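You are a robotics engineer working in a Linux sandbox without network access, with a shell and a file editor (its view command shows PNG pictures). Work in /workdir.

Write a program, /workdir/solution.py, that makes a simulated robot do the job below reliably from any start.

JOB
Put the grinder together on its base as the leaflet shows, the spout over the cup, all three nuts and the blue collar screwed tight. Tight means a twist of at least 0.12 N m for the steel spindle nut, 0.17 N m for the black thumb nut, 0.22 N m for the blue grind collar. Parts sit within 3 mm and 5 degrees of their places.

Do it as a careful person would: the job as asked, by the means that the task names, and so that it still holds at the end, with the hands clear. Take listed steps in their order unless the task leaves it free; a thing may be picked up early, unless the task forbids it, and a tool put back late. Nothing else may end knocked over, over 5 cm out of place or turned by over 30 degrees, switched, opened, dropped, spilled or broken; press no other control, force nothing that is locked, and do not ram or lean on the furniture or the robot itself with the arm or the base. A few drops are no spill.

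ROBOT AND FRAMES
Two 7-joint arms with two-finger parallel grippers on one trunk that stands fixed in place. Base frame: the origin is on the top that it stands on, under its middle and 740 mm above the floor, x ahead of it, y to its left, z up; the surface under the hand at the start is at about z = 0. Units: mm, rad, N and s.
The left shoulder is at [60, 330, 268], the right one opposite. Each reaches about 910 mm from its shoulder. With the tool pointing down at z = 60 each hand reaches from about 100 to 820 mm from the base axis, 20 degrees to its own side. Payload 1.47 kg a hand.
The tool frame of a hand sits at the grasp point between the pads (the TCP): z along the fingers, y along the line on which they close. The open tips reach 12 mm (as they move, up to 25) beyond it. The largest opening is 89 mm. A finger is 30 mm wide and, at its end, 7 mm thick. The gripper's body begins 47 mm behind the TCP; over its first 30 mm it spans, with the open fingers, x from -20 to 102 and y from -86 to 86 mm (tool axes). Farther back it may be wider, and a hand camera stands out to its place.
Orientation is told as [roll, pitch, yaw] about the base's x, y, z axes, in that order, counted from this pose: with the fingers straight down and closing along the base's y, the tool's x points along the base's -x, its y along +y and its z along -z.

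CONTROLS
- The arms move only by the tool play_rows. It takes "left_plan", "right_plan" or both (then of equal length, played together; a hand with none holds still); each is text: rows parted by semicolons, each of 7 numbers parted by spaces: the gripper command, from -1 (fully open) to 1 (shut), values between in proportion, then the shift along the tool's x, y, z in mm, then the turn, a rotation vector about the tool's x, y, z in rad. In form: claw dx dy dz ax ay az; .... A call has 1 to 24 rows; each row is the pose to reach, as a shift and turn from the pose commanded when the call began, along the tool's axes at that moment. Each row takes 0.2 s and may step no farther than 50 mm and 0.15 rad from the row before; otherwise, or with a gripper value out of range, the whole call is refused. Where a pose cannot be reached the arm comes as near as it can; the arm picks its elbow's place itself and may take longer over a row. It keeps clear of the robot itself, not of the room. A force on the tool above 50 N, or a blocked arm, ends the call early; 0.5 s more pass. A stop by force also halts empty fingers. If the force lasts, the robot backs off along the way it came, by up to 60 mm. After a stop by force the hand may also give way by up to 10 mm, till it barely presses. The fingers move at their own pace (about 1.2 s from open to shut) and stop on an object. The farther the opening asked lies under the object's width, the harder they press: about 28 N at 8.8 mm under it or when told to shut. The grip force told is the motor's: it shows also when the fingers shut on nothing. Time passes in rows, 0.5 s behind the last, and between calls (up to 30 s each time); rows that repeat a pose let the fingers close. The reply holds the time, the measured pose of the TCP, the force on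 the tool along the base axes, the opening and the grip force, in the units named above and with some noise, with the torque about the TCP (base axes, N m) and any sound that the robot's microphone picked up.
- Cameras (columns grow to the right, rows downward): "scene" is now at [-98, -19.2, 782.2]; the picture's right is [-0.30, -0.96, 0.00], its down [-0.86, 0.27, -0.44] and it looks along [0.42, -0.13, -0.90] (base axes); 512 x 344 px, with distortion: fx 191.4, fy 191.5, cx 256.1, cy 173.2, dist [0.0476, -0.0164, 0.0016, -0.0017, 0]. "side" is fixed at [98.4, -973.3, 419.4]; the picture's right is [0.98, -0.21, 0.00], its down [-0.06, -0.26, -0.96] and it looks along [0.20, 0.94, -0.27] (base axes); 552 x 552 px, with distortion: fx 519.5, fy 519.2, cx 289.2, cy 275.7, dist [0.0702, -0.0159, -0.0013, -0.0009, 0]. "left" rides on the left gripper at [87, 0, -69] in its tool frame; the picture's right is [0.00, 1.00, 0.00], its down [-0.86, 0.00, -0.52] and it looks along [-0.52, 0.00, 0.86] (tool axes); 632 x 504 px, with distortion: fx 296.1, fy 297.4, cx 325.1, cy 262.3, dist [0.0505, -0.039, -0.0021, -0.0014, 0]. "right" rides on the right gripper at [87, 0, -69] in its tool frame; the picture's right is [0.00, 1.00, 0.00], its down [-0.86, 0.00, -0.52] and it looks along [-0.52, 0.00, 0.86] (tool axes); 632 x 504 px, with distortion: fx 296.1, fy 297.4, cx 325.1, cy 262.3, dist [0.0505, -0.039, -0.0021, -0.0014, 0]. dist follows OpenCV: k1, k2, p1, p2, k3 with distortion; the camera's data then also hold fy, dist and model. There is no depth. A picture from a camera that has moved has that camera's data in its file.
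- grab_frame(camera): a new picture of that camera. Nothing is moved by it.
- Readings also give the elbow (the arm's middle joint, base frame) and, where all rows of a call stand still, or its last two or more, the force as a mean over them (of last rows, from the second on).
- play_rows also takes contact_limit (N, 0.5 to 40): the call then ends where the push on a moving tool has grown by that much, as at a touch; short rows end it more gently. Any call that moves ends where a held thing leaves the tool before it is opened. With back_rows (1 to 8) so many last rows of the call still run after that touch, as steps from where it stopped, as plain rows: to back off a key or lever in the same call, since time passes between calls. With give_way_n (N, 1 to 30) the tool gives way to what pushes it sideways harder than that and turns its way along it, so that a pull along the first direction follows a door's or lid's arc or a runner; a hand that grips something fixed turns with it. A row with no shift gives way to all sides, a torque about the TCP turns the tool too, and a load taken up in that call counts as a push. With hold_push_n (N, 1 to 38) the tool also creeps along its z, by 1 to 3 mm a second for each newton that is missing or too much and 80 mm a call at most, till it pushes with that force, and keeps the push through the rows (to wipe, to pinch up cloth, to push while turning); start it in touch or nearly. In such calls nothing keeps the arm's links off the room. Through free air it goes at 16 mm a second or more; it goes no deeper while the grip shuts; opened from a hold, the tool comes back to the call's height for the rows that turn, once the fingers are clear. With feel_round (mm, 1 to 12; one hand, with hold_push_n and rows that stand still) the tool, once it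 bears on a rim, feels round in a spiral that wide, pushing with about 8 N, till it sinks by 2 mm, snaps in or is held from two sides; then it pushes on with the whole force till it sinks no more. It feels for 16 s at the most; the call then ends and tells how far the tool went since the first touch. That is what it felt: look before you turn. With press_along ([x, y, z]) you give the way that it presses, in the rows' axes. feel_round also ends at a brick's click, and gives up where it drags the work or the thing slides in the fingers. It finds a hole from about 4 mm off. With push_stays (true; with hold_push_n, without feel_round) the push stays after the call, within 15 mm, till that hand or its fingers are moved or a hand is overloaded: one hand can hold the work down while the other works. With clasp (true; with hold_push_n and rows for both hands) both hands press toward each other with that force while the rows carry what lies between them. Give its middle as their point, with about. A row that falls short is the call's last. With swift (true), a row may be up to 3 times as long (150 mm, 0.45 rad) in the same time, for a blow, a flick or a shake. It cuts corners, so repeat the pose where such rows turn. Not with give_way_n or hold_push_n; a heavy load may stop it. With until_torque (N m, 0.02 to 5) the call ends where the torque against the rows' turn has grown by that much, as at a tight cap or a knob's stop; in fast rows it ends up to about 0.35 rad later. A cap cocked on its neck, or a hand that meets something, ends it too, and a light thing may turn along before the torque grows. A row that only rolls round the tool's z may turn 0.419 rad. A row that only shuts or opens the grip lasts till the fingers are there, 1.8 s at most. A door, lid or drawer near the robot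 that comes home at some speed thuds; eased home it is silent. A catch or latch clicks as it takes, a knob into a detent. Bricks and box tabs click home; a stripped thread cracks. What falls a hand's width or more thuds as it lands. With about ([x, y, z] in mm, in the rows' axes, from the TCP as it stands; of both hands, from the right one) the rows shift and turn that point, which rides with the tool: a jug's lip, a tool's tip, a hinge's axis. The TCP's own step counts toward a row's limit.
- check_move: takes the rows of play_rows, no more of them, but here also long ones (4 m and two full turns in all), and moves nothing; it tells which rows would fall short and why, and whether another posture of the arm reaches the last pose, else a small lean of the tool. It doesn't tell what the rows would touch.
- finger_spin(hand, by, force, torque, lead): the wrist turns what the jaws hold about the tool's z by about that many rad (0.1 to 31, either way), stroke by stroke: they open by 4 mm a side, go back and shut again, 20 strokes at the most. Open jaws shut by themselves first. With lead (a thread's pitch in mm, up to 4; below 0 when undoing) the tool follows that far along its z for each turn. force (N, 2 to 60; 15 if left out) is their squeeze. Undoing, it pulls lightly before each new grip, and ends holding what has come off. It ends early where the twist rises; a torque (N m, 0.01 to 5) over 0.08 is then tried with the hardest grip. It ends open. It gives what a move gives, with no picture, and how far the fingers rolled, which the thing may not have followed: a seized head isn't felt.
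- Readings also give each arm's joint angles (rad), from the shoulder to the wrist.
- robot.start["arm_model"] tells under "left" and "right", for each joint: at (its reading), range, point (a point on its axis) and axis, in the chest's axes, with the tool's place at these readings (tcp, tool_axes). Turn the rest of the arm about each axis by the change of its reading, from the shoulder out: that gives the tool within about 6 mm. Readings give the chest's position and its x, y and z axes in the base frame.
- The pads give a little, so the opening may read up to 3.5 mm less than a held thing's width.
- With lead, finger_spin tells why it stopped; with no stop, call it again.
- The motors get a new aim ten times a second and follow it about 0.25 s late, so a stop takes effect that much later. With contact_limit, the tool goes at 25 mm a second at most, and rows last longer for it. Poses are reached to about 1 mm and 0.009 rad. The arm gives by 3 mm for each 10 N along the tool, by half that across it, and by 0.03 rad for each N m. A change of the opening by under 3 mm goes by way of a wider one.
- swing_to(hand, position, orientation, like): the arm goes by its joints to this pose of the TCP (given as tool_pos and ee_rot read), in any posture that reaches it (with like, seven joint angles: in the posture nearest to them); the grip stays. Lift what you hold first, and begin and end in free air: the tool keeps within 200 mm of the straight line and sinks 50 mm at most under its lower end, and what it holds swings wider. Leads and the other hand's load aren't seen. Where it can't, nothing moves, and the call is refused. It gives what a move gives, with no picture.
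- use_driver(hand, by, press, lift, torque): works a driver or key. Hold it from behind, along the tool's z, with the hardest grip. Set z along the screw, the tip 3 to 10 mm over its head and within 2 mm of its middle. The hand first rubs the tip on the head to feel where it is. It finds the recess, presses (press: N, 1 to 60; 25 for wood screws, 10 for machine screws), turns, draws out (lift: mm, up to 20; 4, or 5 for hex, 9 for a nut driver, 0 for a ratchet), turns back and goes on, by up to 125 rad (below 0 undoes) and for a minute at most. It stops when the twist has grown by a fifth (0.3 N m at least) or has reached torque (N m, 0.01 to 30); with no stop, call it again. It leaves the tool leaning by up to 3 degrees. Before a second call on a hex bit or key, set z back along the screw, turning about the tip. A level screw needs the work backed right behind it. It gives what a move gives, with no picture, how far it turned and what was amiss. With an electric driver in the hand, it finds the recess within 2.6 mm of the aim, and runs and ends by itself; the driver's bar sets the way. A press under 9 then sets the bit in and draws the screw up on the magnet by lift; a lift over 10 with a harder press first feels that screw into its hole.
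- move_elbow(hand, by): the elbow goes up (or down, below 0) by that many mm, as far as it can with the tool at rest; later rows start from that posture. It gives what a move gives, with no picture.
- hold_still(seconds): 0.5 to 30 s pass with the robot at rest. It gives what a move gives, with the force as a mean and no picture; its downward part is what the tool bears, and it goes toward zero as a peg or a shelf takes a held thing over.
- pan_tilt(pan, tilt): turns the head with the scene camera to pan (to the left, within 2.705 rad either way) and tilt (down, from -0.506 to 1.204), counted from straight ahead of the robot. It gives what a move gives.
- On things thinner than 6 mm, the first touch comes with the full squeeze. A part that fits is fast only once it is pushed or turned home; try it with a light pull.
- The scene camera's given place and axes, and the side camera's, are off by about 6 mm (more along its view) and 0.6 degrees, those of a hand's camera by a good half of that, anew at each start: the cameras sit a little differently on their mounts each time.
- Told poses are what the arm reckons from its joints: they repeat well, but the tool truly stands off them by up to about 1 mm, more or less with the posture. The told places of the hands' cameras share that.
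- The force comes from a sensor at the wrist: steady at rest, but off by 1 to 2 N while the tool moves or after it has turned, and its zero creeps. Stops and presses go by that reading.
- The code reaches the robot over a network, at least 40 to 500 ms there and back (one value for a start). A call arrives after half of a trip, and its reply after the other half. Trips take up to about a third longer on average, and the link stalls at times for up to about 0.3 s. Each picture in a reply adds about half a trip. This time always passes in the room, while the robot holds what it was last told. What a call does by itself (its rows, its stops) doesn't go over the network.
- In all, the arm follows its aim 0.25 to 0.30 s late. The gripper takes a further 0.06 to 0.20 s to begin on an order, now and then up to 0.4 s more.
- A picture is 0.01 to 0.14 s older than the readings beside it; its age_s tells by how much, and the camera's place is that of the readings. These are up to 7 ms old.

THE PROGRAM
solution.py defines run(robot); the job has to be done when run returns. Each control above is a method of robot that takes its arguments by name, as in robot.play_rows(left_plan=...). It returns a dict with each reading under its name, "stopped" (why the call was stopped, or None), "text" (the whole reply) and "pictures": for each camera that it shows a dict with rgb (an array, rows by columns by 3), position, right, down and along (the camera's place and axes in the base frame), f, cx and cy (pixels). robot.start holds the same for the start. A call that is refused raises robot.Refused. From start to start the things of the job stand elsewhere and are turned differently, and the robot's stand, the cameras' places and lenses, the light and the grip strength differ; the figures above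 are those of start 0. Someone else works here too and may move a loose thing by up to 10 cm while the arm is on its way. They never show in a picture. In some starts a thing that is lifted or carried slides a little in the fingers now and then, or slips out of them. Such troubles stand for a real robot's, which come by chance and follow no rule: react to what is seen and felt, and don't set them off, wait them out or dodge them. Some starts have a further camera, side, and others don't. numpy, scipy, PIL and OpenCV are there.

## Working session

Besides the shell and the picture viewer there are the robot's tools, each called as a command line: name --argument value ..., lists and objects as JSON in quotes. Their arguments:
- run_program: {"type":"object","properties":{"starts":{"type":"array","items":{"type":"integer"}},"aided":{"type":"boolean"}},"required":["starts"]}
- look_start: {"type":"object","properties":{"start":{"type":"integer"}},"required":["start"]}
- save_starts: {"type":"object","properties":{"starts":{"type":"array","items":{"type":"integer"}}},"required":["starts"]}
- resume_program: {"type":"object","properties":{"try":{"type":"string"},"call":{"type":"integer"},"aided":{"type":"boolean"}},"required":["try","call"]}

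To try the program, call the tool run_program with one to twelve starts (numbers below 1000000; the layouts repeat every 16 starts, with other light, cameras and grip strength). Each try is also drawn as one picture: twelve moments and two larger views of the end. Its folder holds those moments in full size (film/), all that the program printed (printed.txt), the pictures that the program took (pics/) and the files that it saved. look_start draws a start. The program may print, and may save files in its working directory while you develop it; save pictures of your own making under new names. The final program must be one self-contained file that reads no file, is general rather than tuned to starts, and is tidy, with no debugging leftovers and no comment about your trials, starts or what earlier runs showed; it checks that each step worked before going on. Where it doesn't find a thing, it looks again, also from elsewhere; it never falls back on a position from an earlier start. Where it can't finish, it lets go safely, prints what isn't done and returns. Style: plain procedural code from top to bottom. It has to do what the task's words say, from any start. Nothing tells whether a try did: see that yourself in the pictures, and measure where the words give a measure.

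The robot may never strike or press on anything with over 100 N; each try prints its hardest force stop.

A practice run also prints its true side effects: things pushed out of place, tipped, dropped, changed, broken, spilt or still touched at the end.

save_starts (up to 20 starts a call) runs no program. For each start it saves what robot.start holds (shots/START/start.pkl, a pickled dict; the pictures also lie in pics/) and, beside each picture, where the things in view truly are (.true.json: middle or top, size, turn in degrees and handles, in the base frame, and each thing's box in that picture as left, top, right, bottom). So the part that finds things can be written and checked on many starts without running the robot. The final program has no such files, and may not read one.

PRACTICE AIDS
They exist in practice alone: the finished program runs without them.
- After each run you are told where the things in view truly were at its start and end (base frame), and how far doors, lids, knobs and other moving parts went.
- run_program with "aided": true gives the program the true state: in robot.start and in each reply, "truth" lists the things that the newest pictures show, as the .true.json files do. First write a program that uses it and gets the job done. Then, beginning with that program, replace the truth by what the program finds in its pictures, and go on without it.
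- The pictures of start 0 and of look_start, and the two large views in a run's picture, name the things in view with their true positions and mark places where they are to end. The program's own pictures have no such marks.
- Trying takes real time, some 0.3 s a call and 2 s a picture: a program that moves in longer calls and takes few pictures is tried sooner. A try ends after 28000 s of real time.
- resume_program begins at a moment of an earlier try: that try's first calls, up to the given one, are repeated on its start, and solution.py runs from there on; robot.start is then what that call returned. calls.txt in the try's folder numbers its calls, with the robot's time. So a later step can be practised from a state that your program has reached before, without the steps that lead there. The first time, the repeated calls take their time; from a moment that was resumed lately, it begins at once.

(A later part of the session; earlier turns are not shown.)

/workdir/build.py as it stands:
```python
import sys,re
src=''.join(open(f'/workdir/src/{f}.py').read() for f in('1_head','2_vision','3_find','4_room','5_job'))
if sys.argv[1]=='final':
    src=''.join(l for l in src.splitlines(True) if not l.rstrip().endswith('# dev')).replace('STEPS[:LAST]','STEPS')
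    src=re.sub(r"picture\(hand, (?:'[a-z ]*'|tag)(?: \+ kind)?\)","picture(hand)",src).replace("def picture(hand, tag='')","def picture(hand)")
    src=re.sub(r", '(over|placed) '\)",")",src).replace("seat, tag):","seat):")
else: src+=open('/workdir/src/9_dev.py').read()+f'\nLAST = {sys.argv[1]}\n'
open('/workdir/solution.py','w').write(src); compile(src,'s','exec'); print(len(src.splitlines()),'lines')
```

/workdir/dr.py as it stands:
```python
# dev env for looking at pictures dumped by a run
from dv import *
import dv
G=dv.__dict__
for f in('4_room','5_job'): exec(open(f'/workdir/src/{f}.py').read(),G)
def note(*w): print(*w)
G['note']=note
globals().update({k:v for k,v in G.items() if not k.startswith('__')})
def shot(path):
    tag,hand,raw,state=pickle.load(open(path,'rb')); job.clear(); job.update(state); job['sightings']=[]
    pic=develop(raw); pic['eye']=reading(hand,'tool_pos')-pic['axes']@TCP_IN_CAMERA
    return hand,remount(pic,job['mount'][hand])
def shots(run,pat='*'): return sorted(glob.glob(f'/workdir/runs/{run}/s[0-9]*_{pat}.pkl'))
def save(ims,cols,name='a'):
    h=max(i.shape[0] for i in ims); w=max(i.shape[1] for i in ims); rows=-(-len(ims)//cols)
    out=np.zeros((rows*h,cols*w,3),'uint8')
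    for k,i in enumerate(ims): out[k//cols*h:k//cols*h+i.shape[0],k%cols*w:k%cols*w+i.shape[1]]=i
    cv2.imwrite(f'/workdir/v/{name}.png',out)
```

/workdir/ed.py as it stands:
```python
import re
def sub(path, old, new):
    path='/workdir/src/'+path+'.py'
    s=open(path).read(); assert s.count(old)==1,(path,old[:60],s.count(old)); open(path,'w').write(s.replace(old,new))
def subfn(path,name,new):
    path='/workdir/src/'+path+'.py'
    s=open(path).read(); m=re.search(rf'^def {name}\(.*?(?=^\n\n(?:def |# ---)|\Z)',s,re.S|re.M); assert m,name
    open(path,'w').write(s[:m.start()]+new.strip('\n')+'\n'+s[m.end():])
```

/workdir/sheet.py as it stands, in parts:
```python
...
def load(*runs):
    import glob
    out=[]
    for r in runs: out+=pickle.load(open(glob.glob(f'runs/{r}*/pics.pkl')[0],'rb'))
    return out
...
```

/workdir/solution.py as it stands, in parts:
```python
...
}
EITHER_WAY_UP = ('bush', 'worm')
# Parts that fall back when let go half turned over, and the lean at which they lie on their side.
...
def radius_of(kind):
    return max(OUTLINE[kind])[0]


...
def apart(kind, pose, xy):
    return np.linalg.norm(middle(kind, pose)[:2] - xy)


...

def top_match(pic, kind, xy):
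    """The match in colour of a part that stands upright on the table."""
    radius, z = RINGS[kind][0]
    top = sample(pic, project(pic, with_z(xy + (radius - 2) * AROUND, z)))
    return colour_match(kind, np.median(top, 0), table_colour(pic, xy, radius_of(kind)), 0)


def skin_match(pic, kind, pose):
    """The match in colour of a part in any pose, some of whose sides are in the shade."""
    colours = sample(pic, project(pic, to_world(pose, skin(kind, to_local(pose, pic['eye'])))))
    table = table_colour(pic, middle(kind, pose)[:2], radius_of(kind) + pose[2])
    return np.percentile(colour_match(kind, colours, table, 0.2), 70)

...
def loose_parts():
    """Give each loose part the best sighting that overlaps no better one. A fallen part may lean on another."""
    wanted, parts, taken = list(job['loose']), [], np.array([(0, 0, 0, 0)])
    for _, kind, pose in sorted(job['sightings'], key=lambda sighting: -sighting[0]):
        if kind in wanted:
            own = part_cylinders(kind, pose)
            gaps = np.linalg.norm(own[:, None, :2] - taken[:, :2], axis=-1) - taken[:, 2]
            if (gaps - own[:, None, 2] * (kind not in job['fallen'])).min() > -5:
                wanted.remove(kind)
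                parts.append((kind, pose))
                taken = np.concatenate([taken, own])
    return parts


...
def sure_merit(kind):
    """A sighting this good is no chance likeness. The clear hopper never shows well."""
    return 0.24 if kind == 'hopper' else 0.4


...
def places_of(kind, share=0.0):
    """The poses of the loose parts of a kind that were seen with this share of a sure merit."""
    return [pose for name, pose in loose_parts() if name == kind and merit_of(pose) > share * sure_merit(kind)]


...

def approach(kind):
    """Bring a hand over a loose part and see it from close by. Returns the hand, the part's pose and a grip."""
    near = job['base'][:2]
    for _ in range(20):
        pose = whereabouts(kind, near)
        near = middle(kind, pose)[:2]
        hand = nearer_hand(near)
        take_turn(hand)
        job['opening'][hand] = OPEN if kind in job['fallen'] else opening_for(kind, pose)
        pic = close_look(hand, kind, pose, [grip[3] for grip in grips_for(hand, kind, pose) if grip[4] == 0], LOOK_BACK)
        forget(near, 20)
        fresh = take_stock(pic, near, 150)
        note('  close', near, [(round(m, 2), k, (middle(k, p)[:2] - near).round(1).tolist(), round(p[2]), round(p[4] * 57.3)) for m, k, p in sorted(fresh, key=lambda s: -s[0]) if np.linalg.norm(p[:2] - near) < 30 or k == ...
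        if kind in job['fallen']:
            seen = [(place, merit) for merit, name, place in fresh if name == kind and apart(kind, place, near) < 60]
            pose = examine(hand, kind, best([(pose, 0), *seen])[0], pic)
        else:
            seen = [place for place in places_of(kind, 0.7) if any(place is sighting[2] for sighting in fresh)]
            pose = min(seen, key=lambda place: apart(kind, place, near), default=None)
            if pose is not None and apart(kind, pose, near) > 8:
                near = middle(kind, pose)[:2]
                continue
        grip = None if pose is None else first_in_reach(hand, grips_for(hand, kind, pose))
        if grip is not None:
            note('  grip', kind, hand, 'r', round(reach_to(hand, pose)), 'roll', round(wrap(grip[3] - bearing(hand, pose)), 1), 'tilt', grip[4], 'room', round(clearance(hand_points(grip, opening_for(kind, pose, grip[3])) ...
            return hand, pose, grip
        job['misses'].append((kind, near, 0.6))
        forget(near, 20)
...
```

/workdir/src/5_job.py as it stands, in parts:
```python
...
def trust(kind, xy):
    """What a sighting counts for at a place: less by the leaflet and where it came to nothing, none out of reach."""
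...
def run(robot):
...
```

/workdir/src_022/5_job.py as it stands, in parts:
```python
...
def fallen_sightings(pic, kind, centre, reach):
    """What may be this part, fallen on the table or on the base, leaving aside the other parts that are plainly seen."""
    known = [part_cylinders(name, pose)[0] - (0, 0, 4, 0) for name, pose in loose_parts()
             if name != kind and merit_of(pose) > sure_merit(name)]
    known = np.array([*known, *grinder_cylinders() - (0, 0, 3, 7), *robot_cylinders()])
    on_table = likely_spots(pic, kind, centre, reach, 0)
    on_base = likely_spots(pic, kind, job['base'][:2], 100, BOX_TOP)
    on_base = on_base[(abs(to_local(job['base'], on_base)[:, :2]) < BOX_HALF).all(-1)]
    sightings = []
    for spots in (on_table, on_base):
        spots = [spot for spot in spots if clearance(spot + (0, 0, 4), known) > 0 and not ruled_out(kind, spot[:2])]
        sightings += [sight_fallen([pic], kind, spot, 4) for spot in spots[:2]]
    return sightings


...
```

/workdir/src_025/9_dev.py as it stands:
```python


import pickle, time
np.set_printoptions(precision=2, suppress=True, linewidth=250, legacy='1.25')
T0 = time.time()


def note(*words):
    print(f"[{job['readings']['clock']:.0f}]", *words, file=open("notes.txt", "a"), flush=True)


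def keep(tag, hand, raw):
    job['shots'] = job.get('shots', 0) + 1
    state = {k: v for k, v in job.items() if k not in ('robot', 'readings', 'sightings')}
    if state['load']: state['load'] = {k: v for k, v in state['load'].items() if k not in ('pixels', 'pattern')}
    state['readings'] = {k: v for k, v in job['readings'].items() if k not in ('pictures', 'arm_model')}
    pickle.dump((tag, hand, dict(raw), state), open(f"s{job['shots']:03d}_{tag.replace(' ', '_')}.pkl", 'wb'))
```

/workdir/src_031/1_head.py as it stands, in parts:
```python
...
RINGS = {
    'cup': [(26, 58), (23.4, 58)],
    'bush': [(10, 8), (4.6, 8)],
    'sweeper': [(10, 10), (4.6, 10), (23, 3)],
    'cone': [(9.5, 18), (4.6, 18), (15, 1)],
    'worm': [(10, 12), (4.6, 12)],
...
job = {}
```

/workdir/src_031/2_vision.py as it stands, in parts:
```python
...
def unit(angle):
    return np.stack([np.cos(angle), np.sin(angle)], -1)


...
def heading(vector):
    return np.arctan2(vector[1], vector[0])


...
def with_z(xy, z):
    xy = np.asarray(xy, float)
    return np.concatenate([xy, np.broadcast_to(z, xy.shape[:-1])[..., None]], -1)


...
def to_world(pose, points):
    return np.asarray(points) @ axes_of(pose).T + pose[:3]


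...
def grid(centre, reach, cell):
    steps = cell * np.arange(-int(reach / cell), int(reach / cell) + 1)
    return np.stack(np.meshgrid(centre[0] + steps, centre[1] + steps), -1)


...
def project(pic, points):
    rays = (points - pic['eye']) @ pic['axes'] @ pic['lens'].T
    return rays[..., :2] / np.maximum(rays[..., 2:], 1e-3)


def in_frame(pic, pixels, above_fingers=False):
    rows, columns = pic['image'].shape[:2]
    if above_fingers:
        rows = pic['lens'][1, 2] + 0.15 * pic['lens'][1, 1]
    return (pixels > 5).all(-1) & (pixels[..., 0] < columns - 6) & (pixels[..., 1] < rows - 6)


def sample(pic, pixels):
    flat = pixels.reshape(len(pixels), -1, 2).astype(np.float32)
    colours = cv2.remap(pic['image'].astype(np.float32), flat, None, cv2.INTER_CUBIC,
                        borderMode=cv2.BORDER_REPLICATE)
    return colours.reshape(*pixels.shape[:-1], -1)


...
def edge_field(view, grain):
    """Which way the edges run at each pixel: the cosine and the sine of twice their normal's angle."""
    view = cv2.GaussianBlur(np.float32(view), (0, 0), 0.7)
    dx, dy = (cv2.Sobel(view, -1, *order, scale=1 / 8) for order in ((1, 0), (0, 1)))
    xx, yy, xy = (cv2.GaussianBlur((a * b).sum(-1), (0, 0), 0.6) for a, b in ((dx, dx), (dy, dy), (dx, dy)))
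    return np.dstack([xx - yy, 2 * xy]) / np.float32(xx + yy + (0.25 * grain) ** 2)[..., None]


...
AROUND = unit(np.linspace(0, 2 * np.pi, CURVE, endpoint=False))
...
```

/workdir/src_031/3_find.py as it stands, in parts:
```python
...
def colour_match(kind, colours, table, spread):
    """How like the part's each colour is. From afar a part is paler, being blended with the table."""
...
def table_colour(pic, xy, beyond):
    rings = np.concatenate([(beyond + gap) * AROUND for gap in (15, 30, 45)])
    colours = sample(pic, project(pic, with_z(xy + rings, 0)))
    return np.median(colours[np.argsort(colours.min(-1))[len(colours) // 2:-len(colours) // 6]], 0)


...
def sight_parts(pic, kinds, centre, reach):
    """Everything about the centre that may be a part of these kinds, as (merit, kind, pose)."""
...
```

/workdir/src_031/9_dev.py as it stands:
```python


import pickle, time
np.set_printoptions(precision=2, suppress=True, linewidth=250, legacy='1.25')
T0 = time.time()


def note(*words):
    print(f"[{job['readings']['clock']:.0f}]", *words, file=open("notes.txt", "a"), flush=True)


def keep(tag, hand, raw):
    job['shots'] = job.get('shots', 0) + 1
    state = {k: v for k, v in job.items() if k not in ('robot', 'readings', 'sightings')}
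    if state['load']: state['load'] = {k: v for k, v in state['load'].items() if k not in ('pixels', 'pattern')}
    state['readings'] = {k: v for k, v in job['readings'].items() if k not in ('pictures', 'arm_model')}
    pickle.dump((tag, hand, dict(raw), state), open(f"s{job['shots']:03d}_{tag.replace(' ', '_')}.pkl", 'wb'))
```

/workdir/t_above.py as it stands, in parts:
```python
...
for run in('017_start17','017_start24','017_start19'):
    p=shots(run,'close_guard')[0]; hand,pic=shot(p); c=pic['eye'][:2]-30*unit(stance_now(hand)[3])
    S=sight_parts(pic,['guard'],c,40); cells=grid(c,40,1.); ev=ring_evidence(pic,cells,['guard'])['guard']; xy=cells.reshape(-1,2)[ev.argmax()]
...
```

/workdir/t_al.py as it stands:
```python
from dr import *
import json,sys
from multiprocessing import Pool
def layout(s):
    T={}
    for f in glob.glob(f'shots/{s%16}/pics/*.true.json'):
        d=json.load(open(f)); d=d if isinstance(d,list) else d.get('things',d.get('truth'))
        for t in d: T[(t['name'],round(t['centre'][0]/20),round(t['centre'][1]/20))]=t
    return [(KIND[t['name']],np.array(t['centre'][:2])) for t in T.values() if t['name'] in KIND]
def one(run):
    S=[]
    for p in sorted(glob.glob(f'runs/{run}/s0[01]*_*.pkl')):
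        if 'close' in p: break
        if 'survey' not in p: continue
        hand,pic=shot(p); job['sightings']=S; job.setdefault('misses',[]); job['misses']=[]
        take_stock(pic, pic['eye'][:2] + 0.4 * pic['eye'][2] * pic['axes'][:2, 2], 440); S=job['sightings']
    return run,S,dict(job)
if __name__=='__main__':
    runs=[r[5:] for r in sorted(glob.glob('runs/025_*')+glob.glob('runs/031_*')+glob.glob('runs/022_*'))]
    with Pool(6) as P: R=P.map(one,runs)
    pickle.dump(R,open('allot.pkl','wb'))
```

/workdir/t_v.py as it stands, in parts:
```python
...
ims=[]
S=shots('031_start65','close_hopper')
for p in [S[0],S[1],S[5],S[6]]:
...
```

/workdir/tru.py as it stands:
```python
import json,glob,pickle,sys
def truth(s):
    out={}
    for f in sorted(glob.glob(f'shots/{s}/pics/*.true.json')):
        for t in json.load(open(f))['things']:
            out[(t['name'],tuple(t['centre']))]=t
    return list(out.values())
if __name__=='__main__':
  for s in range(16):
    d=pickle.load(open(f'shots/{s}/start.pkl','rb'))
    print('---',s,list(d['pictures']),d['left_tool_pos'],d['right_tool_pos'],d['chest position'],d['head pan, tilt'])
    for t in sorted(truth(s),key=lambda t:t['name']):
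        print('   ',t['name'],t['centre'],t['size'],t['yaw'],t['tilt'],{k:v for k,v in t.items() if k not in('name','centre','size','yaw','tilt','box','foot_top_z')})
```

```bash
cd /workdir && cat > t_hop.py <<'EOF'
from t_al import *
def feats(pic,field,kind,pose):
    out=[]
    pts=np.array([to_world(pose,with_z(r*AROUND,z)) for r,z in RINGS[kind]])
    pix=project(pic,pts); along=np.gradient(pix,axis=1)
    waves=-unit(2*heading(np.moveaxis(along,-1,0)))
    found=sample(dict(image=field),pix)
    s=(found*waves).sum(-1)
    out.append(s.mean()); out.append(np.linalg.norm(found.mean((0,1))))
    q=s.mean(0); q=(q[:24]+q[24:])/2
    out.append(uniform_filter1d(q,6,mode='wrap').min())
    out.append(uniform_filter1d(s.mean(0),12,mode='wrap').min())
    return out
def one(run):
    rows=[]; T=layout(int(run.split('start')[1])); c=[c for k,c in T if k=='hopper'][0]
    for p in sorted(glob.glob(f'runs/{run}/s[0-9]*_*.pkl')):
        tag=os.path.basename(p)[5:-4]
        if tag=='shut_hopper': break
        if not(tag=='survey' or tag.startswith('close')): continue
        if tag.startswith('close') and tag not in('close_hopper','close_lid','close_cup','close_ring','close_guard','close_seal'): continue
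        hand,pic=shot(p); job['misses']=[]
        centre=pic['eye'][:2]+0.4*pic['eye'][2]*pic['axes'][:2,2] if tag=='survey' else pic['eye'][:2]
        S=sight_parts(pic,['hopper'],centre,440 if tag=='survey' else 170)
        field=cv2.GaussianBlur(edge_field(pic['image'],pic['grain']),(0,0),0.5)
        for m,k,pose in S:
            rim=to_world(pose,with_z(28*AROUND,68))
            if m*trust(k,pose[:2])<0.13 or not in_frame(pic,project(pic,rim),True).all(): continue
            other=min([(np.linalg.norm(cc-pose[:2]),kk) for kk,cc in T if kk!='hopper'])
            rows.append((run,os.path.basename(p),m,np.linalg.norm(pose[:2]-c),other,pose[:2],pic['grain'],feats(pic,field,k,pose)))
    return rows
if __name__=='__main__':
    runs=[r[5:] for r in sorted(glob.glob('runs/025_*')+glob.glob('runs/031_*'))]
    with Pool(2) as P: R=P.map(one,runs)
    pickle.dump(sum(R,[]),open('hop.pkl','wb'))
EOF
time python3 t_hop.py 2>&1 | tail -5
```

```text
real	1m3.161s
user	1m51.931s
sys	0m4.252s
```

```bash
cd /workdir && cat > t_hop2.py <<'EOF'
import pickle,numpy as np,cv2
import matplotlib; matplotlib.use('Agg'); import matplotlib.pyplot as plt
R=pickle.load(open('hop.pkl','rb'))
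fig,A=plt.subplots(2,2,figsize=(13,11))
for j,ax in enumerate(A.ravel()):
    for lab,sel,c in(('false free',lambda r:r[3]>12 and r[4][0]>30,'r'),('other part',lambda r:r[3]>12 and r[4][0]<=30,'orange'),('true survey',lambda r:r[3]<=12 and 'survey' in r[1],'g'),('true close',lambda r:r[3]<=12 and 'close' in r[1],'b')):
        Q=[r for r in R if sel(r)]
        y=[(r[7][0],r[7][0]-r[7][1],r[7][2],r[7][3])[j] for r in Q]
        ax.scatter([r[2] for r in Q],y,c=c,s=10,label=lab)
    ax.set_title(('mean','mean-aniso','min dir','min sector')[j]); ax.grid()
A[0,0].legend(); plt.tight_layout(); plt.savefig('v/a.png',dpi=80)
print(len(R))
EOF
python3 t_hop2.py
```

```text
Traceback (most recent call last):
  File "/workdir/t_hop2.py", line 2, in <module>
    import matplotlib; matplotlib.use('Agg'); import matplotlib.pyplot as plt
    ^^^^^^^^^^^^^^^^^
ModuleNotFoundError: No module named 'matplotlib'
```

```bash
cd /workdir && cat > t_hop2.py <<'EOF'
import pickle,numpy as np,cv2
R=pickle.load(open('hop.pkl','rb'))
ims=[]
for j in range(4):
    im=np.full((500,600,3),255,'uint8')
    X=lambda x:int((x-0.1)/0.6*600); Y=lambda y:int(500-(y+0.4)/1.2*500)
    for v in np.arange(0.1,0.71,0.1): cv2.line(im,(X(v),0),(X(v),500),(220,220,220)); cv2.putText(im,f'{v:.1f}',(X(v),495),0,0.4,(0,0,0))
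    for v in np.arange(-0.4,0.81,0.1): cv2.line(im,(0,Y(v)),(600,Y(v)),(220,220,220)); cv2.putText(im,f'{v:.1f}',(0,Y(v)),0,0.4,(0,0,0))
    for sel,c in((lambda r:r[3]>12 and r[4][0]>30,(0,0,255)),(lambda r:r[3]>12 and r[4][0]<=30,(0,165,255)),(lambda r:r[3]<=12 and 'survey' in r[1],(0,160,0)),(lambda r:r[3]<=12 and 'close' in r[1],(255,0,0))):
        for r in R:
            if sel(r): cv2.circle(im,(X(r[2]),Y((r[7][0],r[7][0]-r[7][1],r[7][2],r[7][3])[j])),2,c,-1)
    cv2.putText(im,('mean','mean-aniso','min dir','min sector')[j],(200,20),0,0.7,(0,0,0)); ims.append(im)
cv2.imwrite('v/a.png',np.vstack([np.hstack(ims[:2]),np.hstack(ims[2:])])); print(len(R))
EOF
python3 t_hop2.py
```

```text
2070
```

View /workdir/v/a.png

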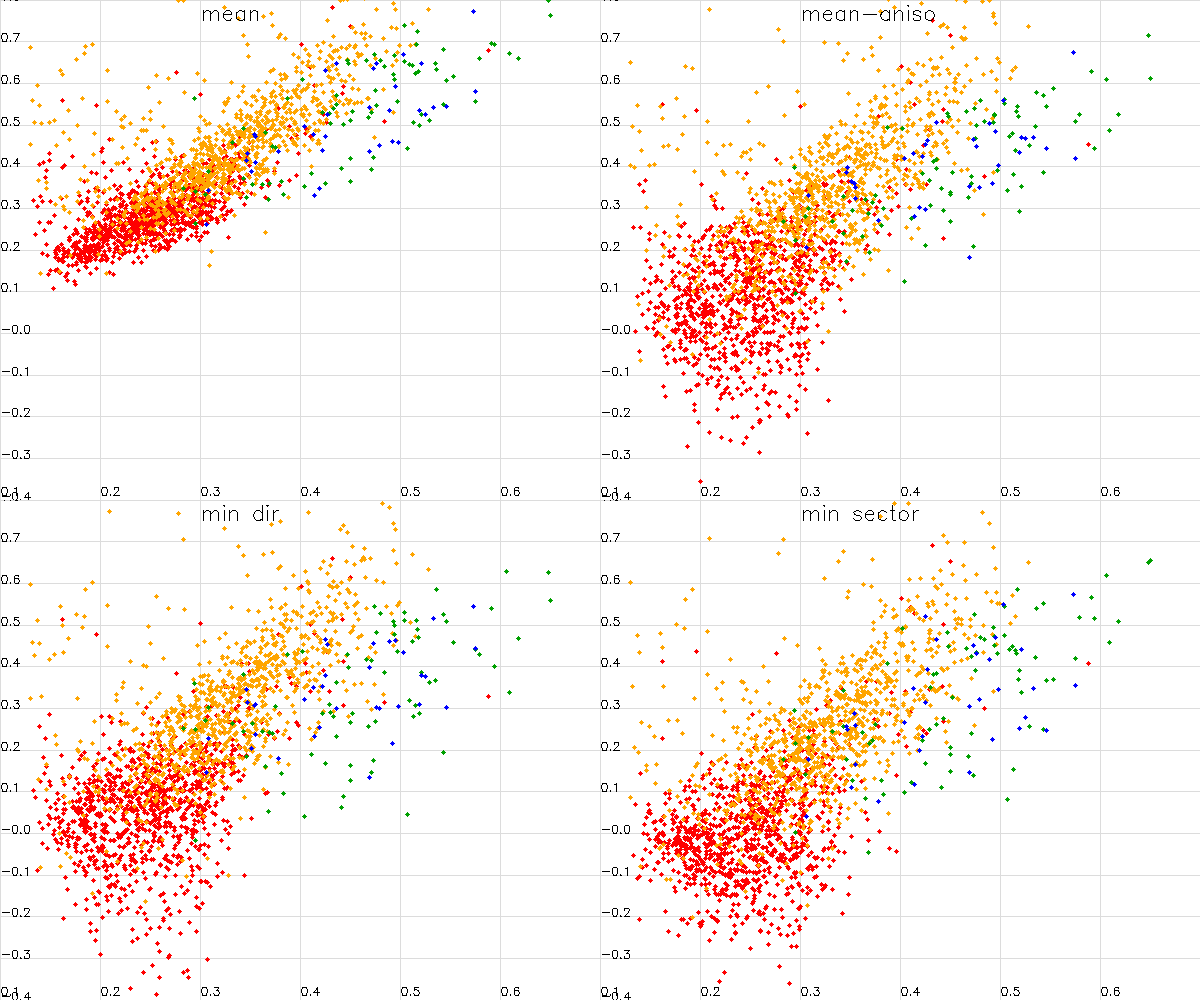

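```bash
cd /workdir && python3 - <<'EOF'
s=open('t_hop.py').read()
s=s.replace("    return out\n","""    table=table_colour(pic,pose[:2],29)
    col=sample(pic,project(pic,np.array([to_world(pose,with_z(r*AROUND,z)) for r,z in ((26,68),(20,50),(24,32),(12,30),(19,12),(6,10))])))
    cm=colour_match('hopper',col,table,0)
    out+= [cm.mean(),np.percentile(cm,10),np.percentile(cm,25),colour_match('hopper',col,table,0.1).mean()]
    return out
""")
open('t_hop.py','w').write(s)
s=open('t_hop2.py').read()
s=s.replace("(r[7][0],r[7][0]-r[7][1],r[7][2],r[7][3])[j]","r[7][4+j]-0.3").replace("('mean','mean-aniso','min dir','min sector')","('cm mean-0.3','p10-0.3','p25-0.3','wide mean-0.3')")
open('t_hop3.py','w').write(s)
EOF
python3 t_hop.py 2>&1 | tail -5; python3 t_hop3.py
```

```text
2070
```

View /workdir/v/a.png

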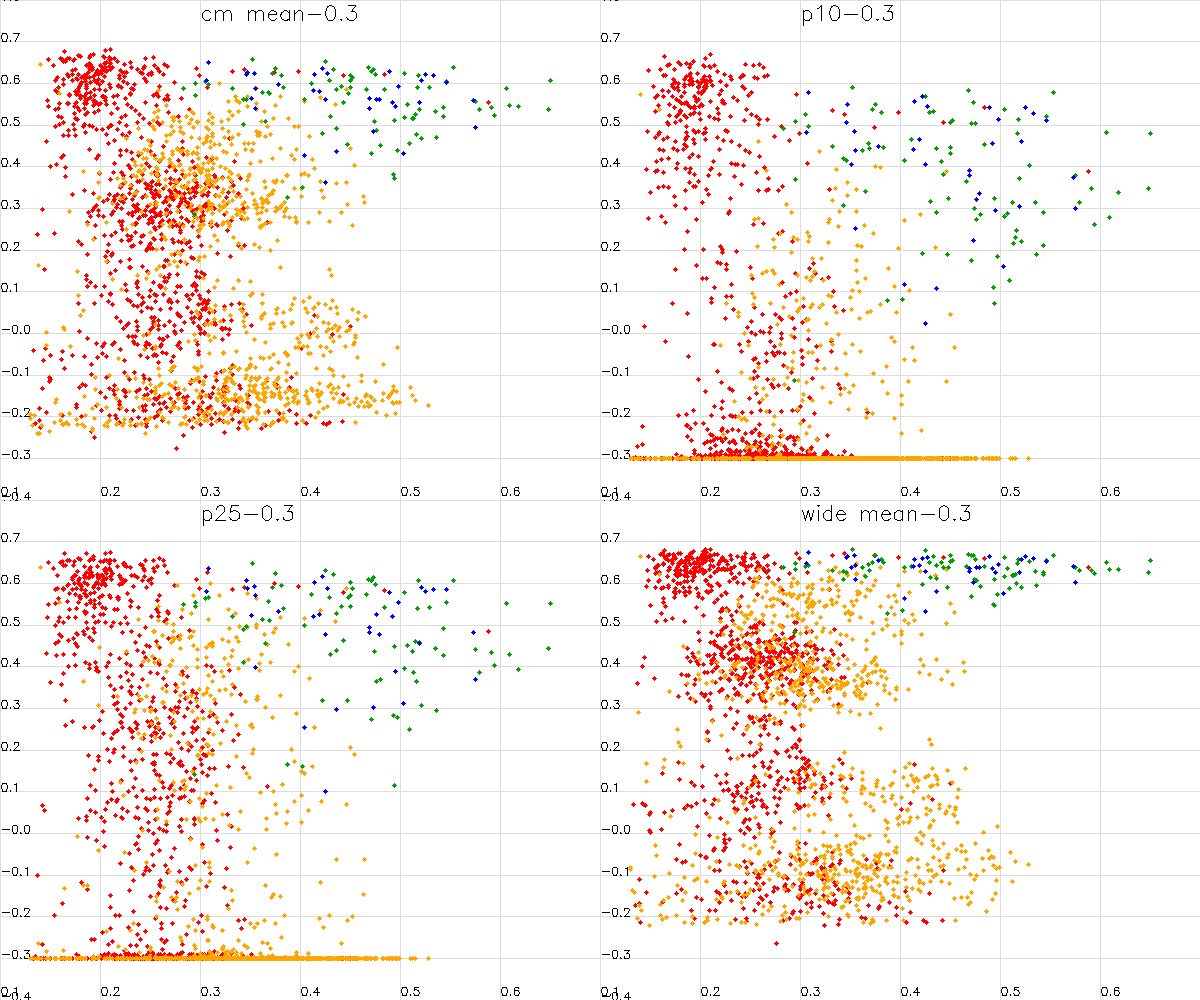

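```bash
cd /workdir && cat > t_hop4.py <<'EOF'
import pickle,numpy as np
np.set_printoptions(precision=2,suppress=True,linewidth=200)
R=pickle.load(open('hop.pkl','rb'))
sc=lambda r:r[2]*min(r[7][7]/0.93,1)**2
F=sorted([r for r in R if r[3]>12],key=lambda r:-sc(r)); T=sorted([r for r in R if r[3]<=12],key=sc)
print('false free')
for r in [r for r in F if r[4][0]>30][:28]: print(r[0][4:],r[1][:-4],round(sc(r),2),round(r[3]),round(r[4][0]),r[4][1],r[5].round(),round(r[6],1),np.array(r[7])[[0,1,2,3,7]])
print('false on parts')
for r in [r for r in F if r[4][0]<=30][:8]: print(r[0][4:],r[1][:-4],round(sc(r),2),round(r[3]),round(r[4][0]),r[4][1],r[5].round(),round(r[6],1),np.array(r[7])[[0,1,2,3,7]])
print('true')
for r in T[:10]: print(r[0][4:],r[1][:-4],round(sc(r),2),round(r[2],2),round(r[3]),r[5].round(),round(r[6],1),np.array(r[7])[[0,1,2,3,7]])
for th in (0.132,0.168,0.2,0.24): print(th,sum(r[2]>th for r in F if r[4][0]>30),sum(sc(r)>th for r in F if r[4][0]>30))
EOF
python3 t_hop4.py
```

```text
false free
start50 s100_survey 0.59 77 83 cone [ 251. -102.] 1.7 [0.68 0.23 0.33 0.41 0.94]
start64 s100_close_hopper 0.48 69 57 sweeper [ 275. -301.] 2.4 [0.51 0.13 0.32 0.3  0.96]
start50 s101_close_hopper 0.44 78 81 cone [ 252. -101.] 1.5 [0.59 0.06 0.41 0.5  0.96]
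start64 s101_close_hopper 0.4 70 56 sweeper [ 276. -299.] 2.4 [0.43 0.13 0.26 0.24 0.96]
start52 s120_survey 0.37 24 106 ring [504. -92.] 3.2 [0.39 0.1  0.23 0.27 0.97]
start48 s008_survey 0.34 20 108 worm [ 208. -358.] 2.4 [0.36 0.12 0.24 0.1  0.97]
start64 s008_survey 0.33 20 109 worm [ 207. -357.] 3.0 [0.36 0.14 0.21 0.1  0.97]
start65 s017_survey 0.31 439 70 guard [344. 119.] 1.7 [ 0.33  0.18  0.07 -0.03  0.93]
start66 s008_survey 0.3 22 149 spindle nut [155. -86.] 1.7 [0.28 0.1  0.08 0.2  0.96]
start57 s007_survey 0.3 324 58 collar [519.  96.] 2.4 [0.38 0.09 0.29 0.16 0.89]
start71 s009_survey 0.3 23 110 cone [ 343. -378.] 3.2 [0.32 0.16 0.11 0.02 0.97]
start68 s007_survey 0.29 176 87 ring [421.  43.] 2.2 [ 0.35  0.35  0.1  -0.04  0.92]
start52 s128_survey 0.28 175 85 ring [419.  42.] 3.2 [0.32 0.26 0.07 0.07 0.94]
start51 s018_survey 0.27 586 72 cup [209. 633.] 2.2 [ 0.36  0.09  0.08 -0.    0.95]
start57 s016_survey 0.27 291 66 ring [453. 114.] 3.0 [ 0.32  0.36 -0.18  0.02  0.93]
start71 s015_survey 0.27 493 97 bush [138.  51.] 2.4 [0.38 0.09 0.28 0.11 0.97]
start52 s132_survey 0.27 181 90 ring [416.  47.] 3.3 [0.3  0.29 0.06 0.05 0.94]
start60 s017_survey 0.27 423 34 sweeper [158.  54.] 2.4 [0.31 0.28 0.07 0.02 0.91]
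start65 s141_survey 0.26 989 407 thumb nut [ 89. 614.] 1.7 [0.27 0.13 0.1  0.04 0.96]
start78 s030_survey 0.26 27 227 collar [ 207. -605.] 5.0 [0.24 0.09 0.02 0.09 0.93]
start65 s016_survey 0.26 478 89 housing [527. 165.] 1.7 [ 0.29  0.23  0.04 -0.18  0.93]
start65 s126_survey 0.26 958 359 thumb nut [143. 601.] 1.7 [0.28 0.18 0.1  0.06 0.94]
start51 s079_close_ring 0.26 47 69 thumb nut [139.  37.] 2.4 [0.38 0.1  0.22 0.08 0.94]
start65 s118_survey 0.26 945 331 thumb nut [184. 600.] 1.7 [0.28 0.19 0.04 0.01 0.94]
start72 s022_survey 0.26 814 77 thumb nut [185. 264.] 3.3 [0.31 0.1  0.16 0.1  0.91]
start50 s008_survey 0.26 26 153 spindle nut [150. -86.] 1.7 [0.23 0.16 0.01 0.08 0.94]
start52 s007_survey 0.26 176 88 ring [422.  44.] 3.3 [0.3  0.28 0.08 0.08 0.94]
start65 s016_survey 0.26 314 125 housing [455.   7.] 1.7 [0.32 0.19 0.07 0.03 0.95]
false on parts
start68 s009_survey 0.45 404 9 sweeper [ 363. -495.] 2.2 [0.53 0.08 0.34 0.33 0.93]
start52 s009_survey 0.42 405 10 sweeper [ 362. -496.] 3.3 [0.56 0.1  0.48 0.34 0.92]
start55 s035_survey 0.42 195 10 sweeper [ 524. -454.] 3.3 [0.53 0.02 0.46 0.25 0.93]
start63 s009_survey 0.4 211 11 sweeper [ 260. -498.] 2.4 [0.45 0.07 0.35 0.23 0.93]
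start60 s015_survey 0.38 409 13 sweeper [141.  29.] 2.4 [0.47 0.1  0.4  0.23 0.94]
start50 s006_survey 0.38 152 9 cone [326. -77.] 1.7 [0.56 0.05 0.48 0.44 0.85]
start72 s008_survey 0.37 254 10 sweeper [ 346. -273.] 2.4 [0.49 0.04 0.36 0.22 0.9 ]
start48 s008_survey 0.36 133 9 sweeper [ 332. -269.] 2.4 [0.44 0.05 0.37 0.19 0.88]
true
start71 s022_survey 0.21 0.29 3 [ 338. -398.] 3.2 [0.56 0.16 0.36 0.29 0.78]
start49 s008_survey 0.28 0.28 2 [ 449. -305.] 5.4 [0.35 0.08 0.25 0.18 0.94]
start74 s006_survey 0.3 0.3 6 [ 445. -288.] 4.6 [0.34 0.12 0.25 0.21 0.95]
start49 s088_survey 0.3 0.3 1 [ 451. -307.] 5.4 [ 0.26  0.17 -0.02  0.    0.93]
start65 s006_survey 0.31 0.31 2 [ 452. -307.] 4.7 [0.33 0.05 0.27 0.14 0.94]
start63 s009_survey 0.31 0.39 2 [ 300. -292.] 2.4 [0.56 0.07 0.43 0.41 0.83]
start65 s105_close_hopper 0.31 0.31 3 [ 453. -308.] 4.4 [0.26 0.06 0.15 0.04 0.95]
start55 s042_close_cup 0.31 0.31 7 [ 344. -400.] 3.0 [0.34 0.01 0.23 0.18 0.97]
start65 s008_survey 0.31 0.31 2 [ 449. -305.] 4.7 [0.39 0.09 0.3  0.23 0.94]
start60 s009_survey 0.33 0.4 0 [ 337. -330.] 3.5 [0.61 0.12 0.44 0.49 0.84]
0.132 1012 538
0.168 956 345
0.2 807 145
0.24 567 47
```

```bash
cd /workdir && python3 - <<'EOF'
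from ed import *
subfn('3_find','top_match','''
def top_match(pic, kind, xy):
    """The match in colour of a part that stands upright on the table. The table shows through all of the hopper."""
    radius, z = RINGS[kind][0]
    table = table_colour(pic, xy, radius_of(kind))
    top = sample(pic, project(pic, with_z(xy + (radius - 2) * AROUND, z)))
    match = colour_match(kind, np.median(top, 0), table, 0)
    if kind == 'hopper':
        body = np.array([with_z(xy + share * r * AROUND, z) for r, z in RINGS[kind] for share in (0.5, 0.9)])
        match *= min(colour_match(kind, sample(pic, project(pic, body)), table, 0.1).mean() / 0.93, 1) ** 2
    return match
''')
sub('1_head',"EITHER_WAY_UP =","# The spindle nut looks like the middle of these parts, so they get the benefit of the doubt.\nFAVOURED = {'sweeper': 1.25, 'cone': 1.04}\nEITHER_WAY_UP =")
sub('4_room',"key=lambda sighting: -sighting[0]):\n        if kind in wanted","key=lambda sighting: -sighting[0] * FAVOURED.get(sighting[1], 1)):\n        if kind in wanted")
sub('5_job','''def approach(kind):''','''def recognise(kind, fresh, near):
    """Where a close look shows a standing part, or None. The clear best match there outweighs all older sightings."""
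    there = [(0, None, None)] + [sighting for sighting in fresh if apart(*sighting[1:], near) < 20]
    merit, name, pose = max(there, key=lambda sighting: sighting[0])
    if name == kind and merit > sure_merit(kind):
        job['sightings'].append((1.0, kind, pose))
    seen = [pose for pose in places_of(kind, 0.7) if any(pose is sighting[2] for sighting in fresh)]
    return min(seen, key=lambda pose: apart(kind, pose, near), default=None)


def approach(kind):''')
sub('5_job','''            seen = [place for place in places_of(kind, 0.7) if any(place is sighting[2] for sighting in fresh)]
            pose = min(seen, key=lambda place: apart(kind, place, near), default=None)
''','''            pose = recognise(kind, fresh, near)
''')
EOF
python3 build.py 15; awk 'length>120' solution.py | grep -v '# dev' | head; cat dv.py | head -20
cat > t_al3.py <<'EOF'
from t_al import *
R=pickle.load(open('allot.pkl','rb')); margins=[]
for run,S,state in R:
    job.clear(); job.update(state); job['sightings']=S
    T=[t for t in layout(int(run.split('start')[1])) if t[0]!='housing']; L=loose_parts(); bad=[]
    W=[(m*FAVOURED.get(k,1),k,p) for m,k,p in S]
    for k,c in T:
        own=max([m for m,kk,p in W if kk==k and apart(kk,p,c)<15],default=0)
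        riv=max([(m,kk) for m,kk,p in W if kk!=k and apart(kk,p,c)<20],default=(0,''))
        far=max([m for m,kk,p in W if kk==k and all(apart(kk,p,cc)>40 for _,cc in T)],default=0)
        margins.append((round(own-riv[0],2),k,riv[1],run[-2:])); margins.append((round(own-far,2),k,'far',run[-2:]))
        if not any(kk==k and apart(kk,p,c)<15 for kk,p in L): bad.append((k,round(own,2),round(riv[0],2),riv[1],round(far,2)))
    if bad: print('  ',run,bad)
print([' '.join(map(str,m)) for m in sorted(margins)[:20]])
print([' '.join(map(str,m)) for m in sorted(margins) if m[1]=='hopper'][:12])
EOF
time python3 t_al.py && python3 t_al3.py
```

```text
1728 lines
import glob,pickle,json,os,time
exec(open('/workdir/src/1_head.py').read()); exec(open('/workdir/src/2_vision.py').read())
for f in ('3_find',):
    if os.path.exists(f'/workdir/src/{f}.py'): exec(open(f'/workdir/src/{f}.py').read())
np.set_printoptions(precision=2,suppress=True,linewidth=220)
from vp import grid as tile
from sheet import load
from tru import truth
KIND={'copper grounds cup':'cup','brass bush':'bush','white sweeper wheel':'sweeper','cone burr':'cone','green feed worm':'worm','steel spindle nut':'spindle nut','burr housing':'housing','black thumb nut':'thumb nut','grey ring burr':'ring','blue grind collar':'collar','red throat seal':'seal','clear bean hopper':'hopper','yellow finger guard':'guard','black hopper lid':'lid'}
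def tpose(t):
    c=np.array(t['centre'][:2],float); yaw=0
    if 'housing' in t['name']: yaw=np.radians(t['yaw']+90); c=c+22*unit(yaw)
    return upright(c,0,wrap(yaw))
def overlay(pic,model,pose,size=300,pad=12,label=''):
    C,seen=model(to_local(pose,pic['eye'])); u=project(pic,to_world(pose,C))[seen]
    lo,hi=u.min(0)-pad,u.max(0)+pad; c=(lo+hi)/2; k=size/(hi-lo).max()
    A=np.array([[k,0,size/2-k*c[0]],[0,k,size/2-k*c[1]]]); im=cv2.warpAffine(pic['image'][...,::-1],A,(size,size),flags=cv2.INTER_CUBIC)
    im=(255*(im/255.)**.7).astype('uint8')
    for v in np.round(u*k+A[:,2]).astype(int):
        if 0<=v.min() and v.max()<size: im[v[1],v[0]]=(255,0,255)
   022_start34 [('guard', 0, 0, '', 0)]
   022_start62 [('bush', 0, 0, '', 0)]
   025_start50 [('guard', 0, 0, '', 0)]
   025_start55 [('sweeper', 0, np.float64(0.35), 'cone', np.float64(0.29))]
   031_start66 [('guard', 0, 0, '', 0)]
   031_start78 [('bush', 0, 0, '', 0)]
['-0.35 sweeper cone 55', '-0.29 sweeper far 55', '-0.09 spindle nut sweeper 61', '-0.01 cone spindle nut 68', '0 bush  62', '0 bush  78', '0 bush far 62', '0 bush far 78', '0 guard  34', '0 guard  50', '0 guard  66', '0 guard far 34', '0 guard far 50', '0 guard far 66', '0.0 spindle nut sweeper 33', '0.0 spindle nut sweeper 57', '0.0 sweeper spindle nut 67', '0.01 cone sweeper 63', '0.01 hopper cone 45', '0.01 hopper cone 59']
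['0.01 hopper cone 45', '0.01 hopper cone 59', '0.01 hopper sweeper 73', '0.06 hopper housing 34', '0.06 hopper housing 61', '0.07 hopper housing 36', '0.07 hopper housing 69', '0.08 hopper cone 44', '0.08 hopper cone 63', '0.09 hopper housing 33', '0.1 hopper housing 78', '0.11 hopper cone 43']
real	4m12.429s
user	8m7.799s
sys	0m5.332s
```

```bash
cd /workdir && timeout 550 python3 mock.py 0 1 12 2>&1 | tail -6; rm -f replies.txt notes.txt s0*.pkl s1*.pkl; rm -rf src_032; cp -r src src_032; python3 build.py 15
```

```text
the thumb nut bears a twist of 0.30 N m
the thumb nut bears a twist of 0.30 N m
the collar bears a twist of 0.30 N m
the grinder is put together
12 clock 494 pics 120 cpu 12.4 base [(0.64, array([ 6., -1.,  0.]))] stock [15]
     [('spindle nut', 125, -0.6, -0.45, 27), ('seal', 191, 0.0, -0.15, 98), ('guard', 114, 0.8, -0.45, 20), ('lid', 172, 0.4, -0.3, 78)]
1728 lines
```

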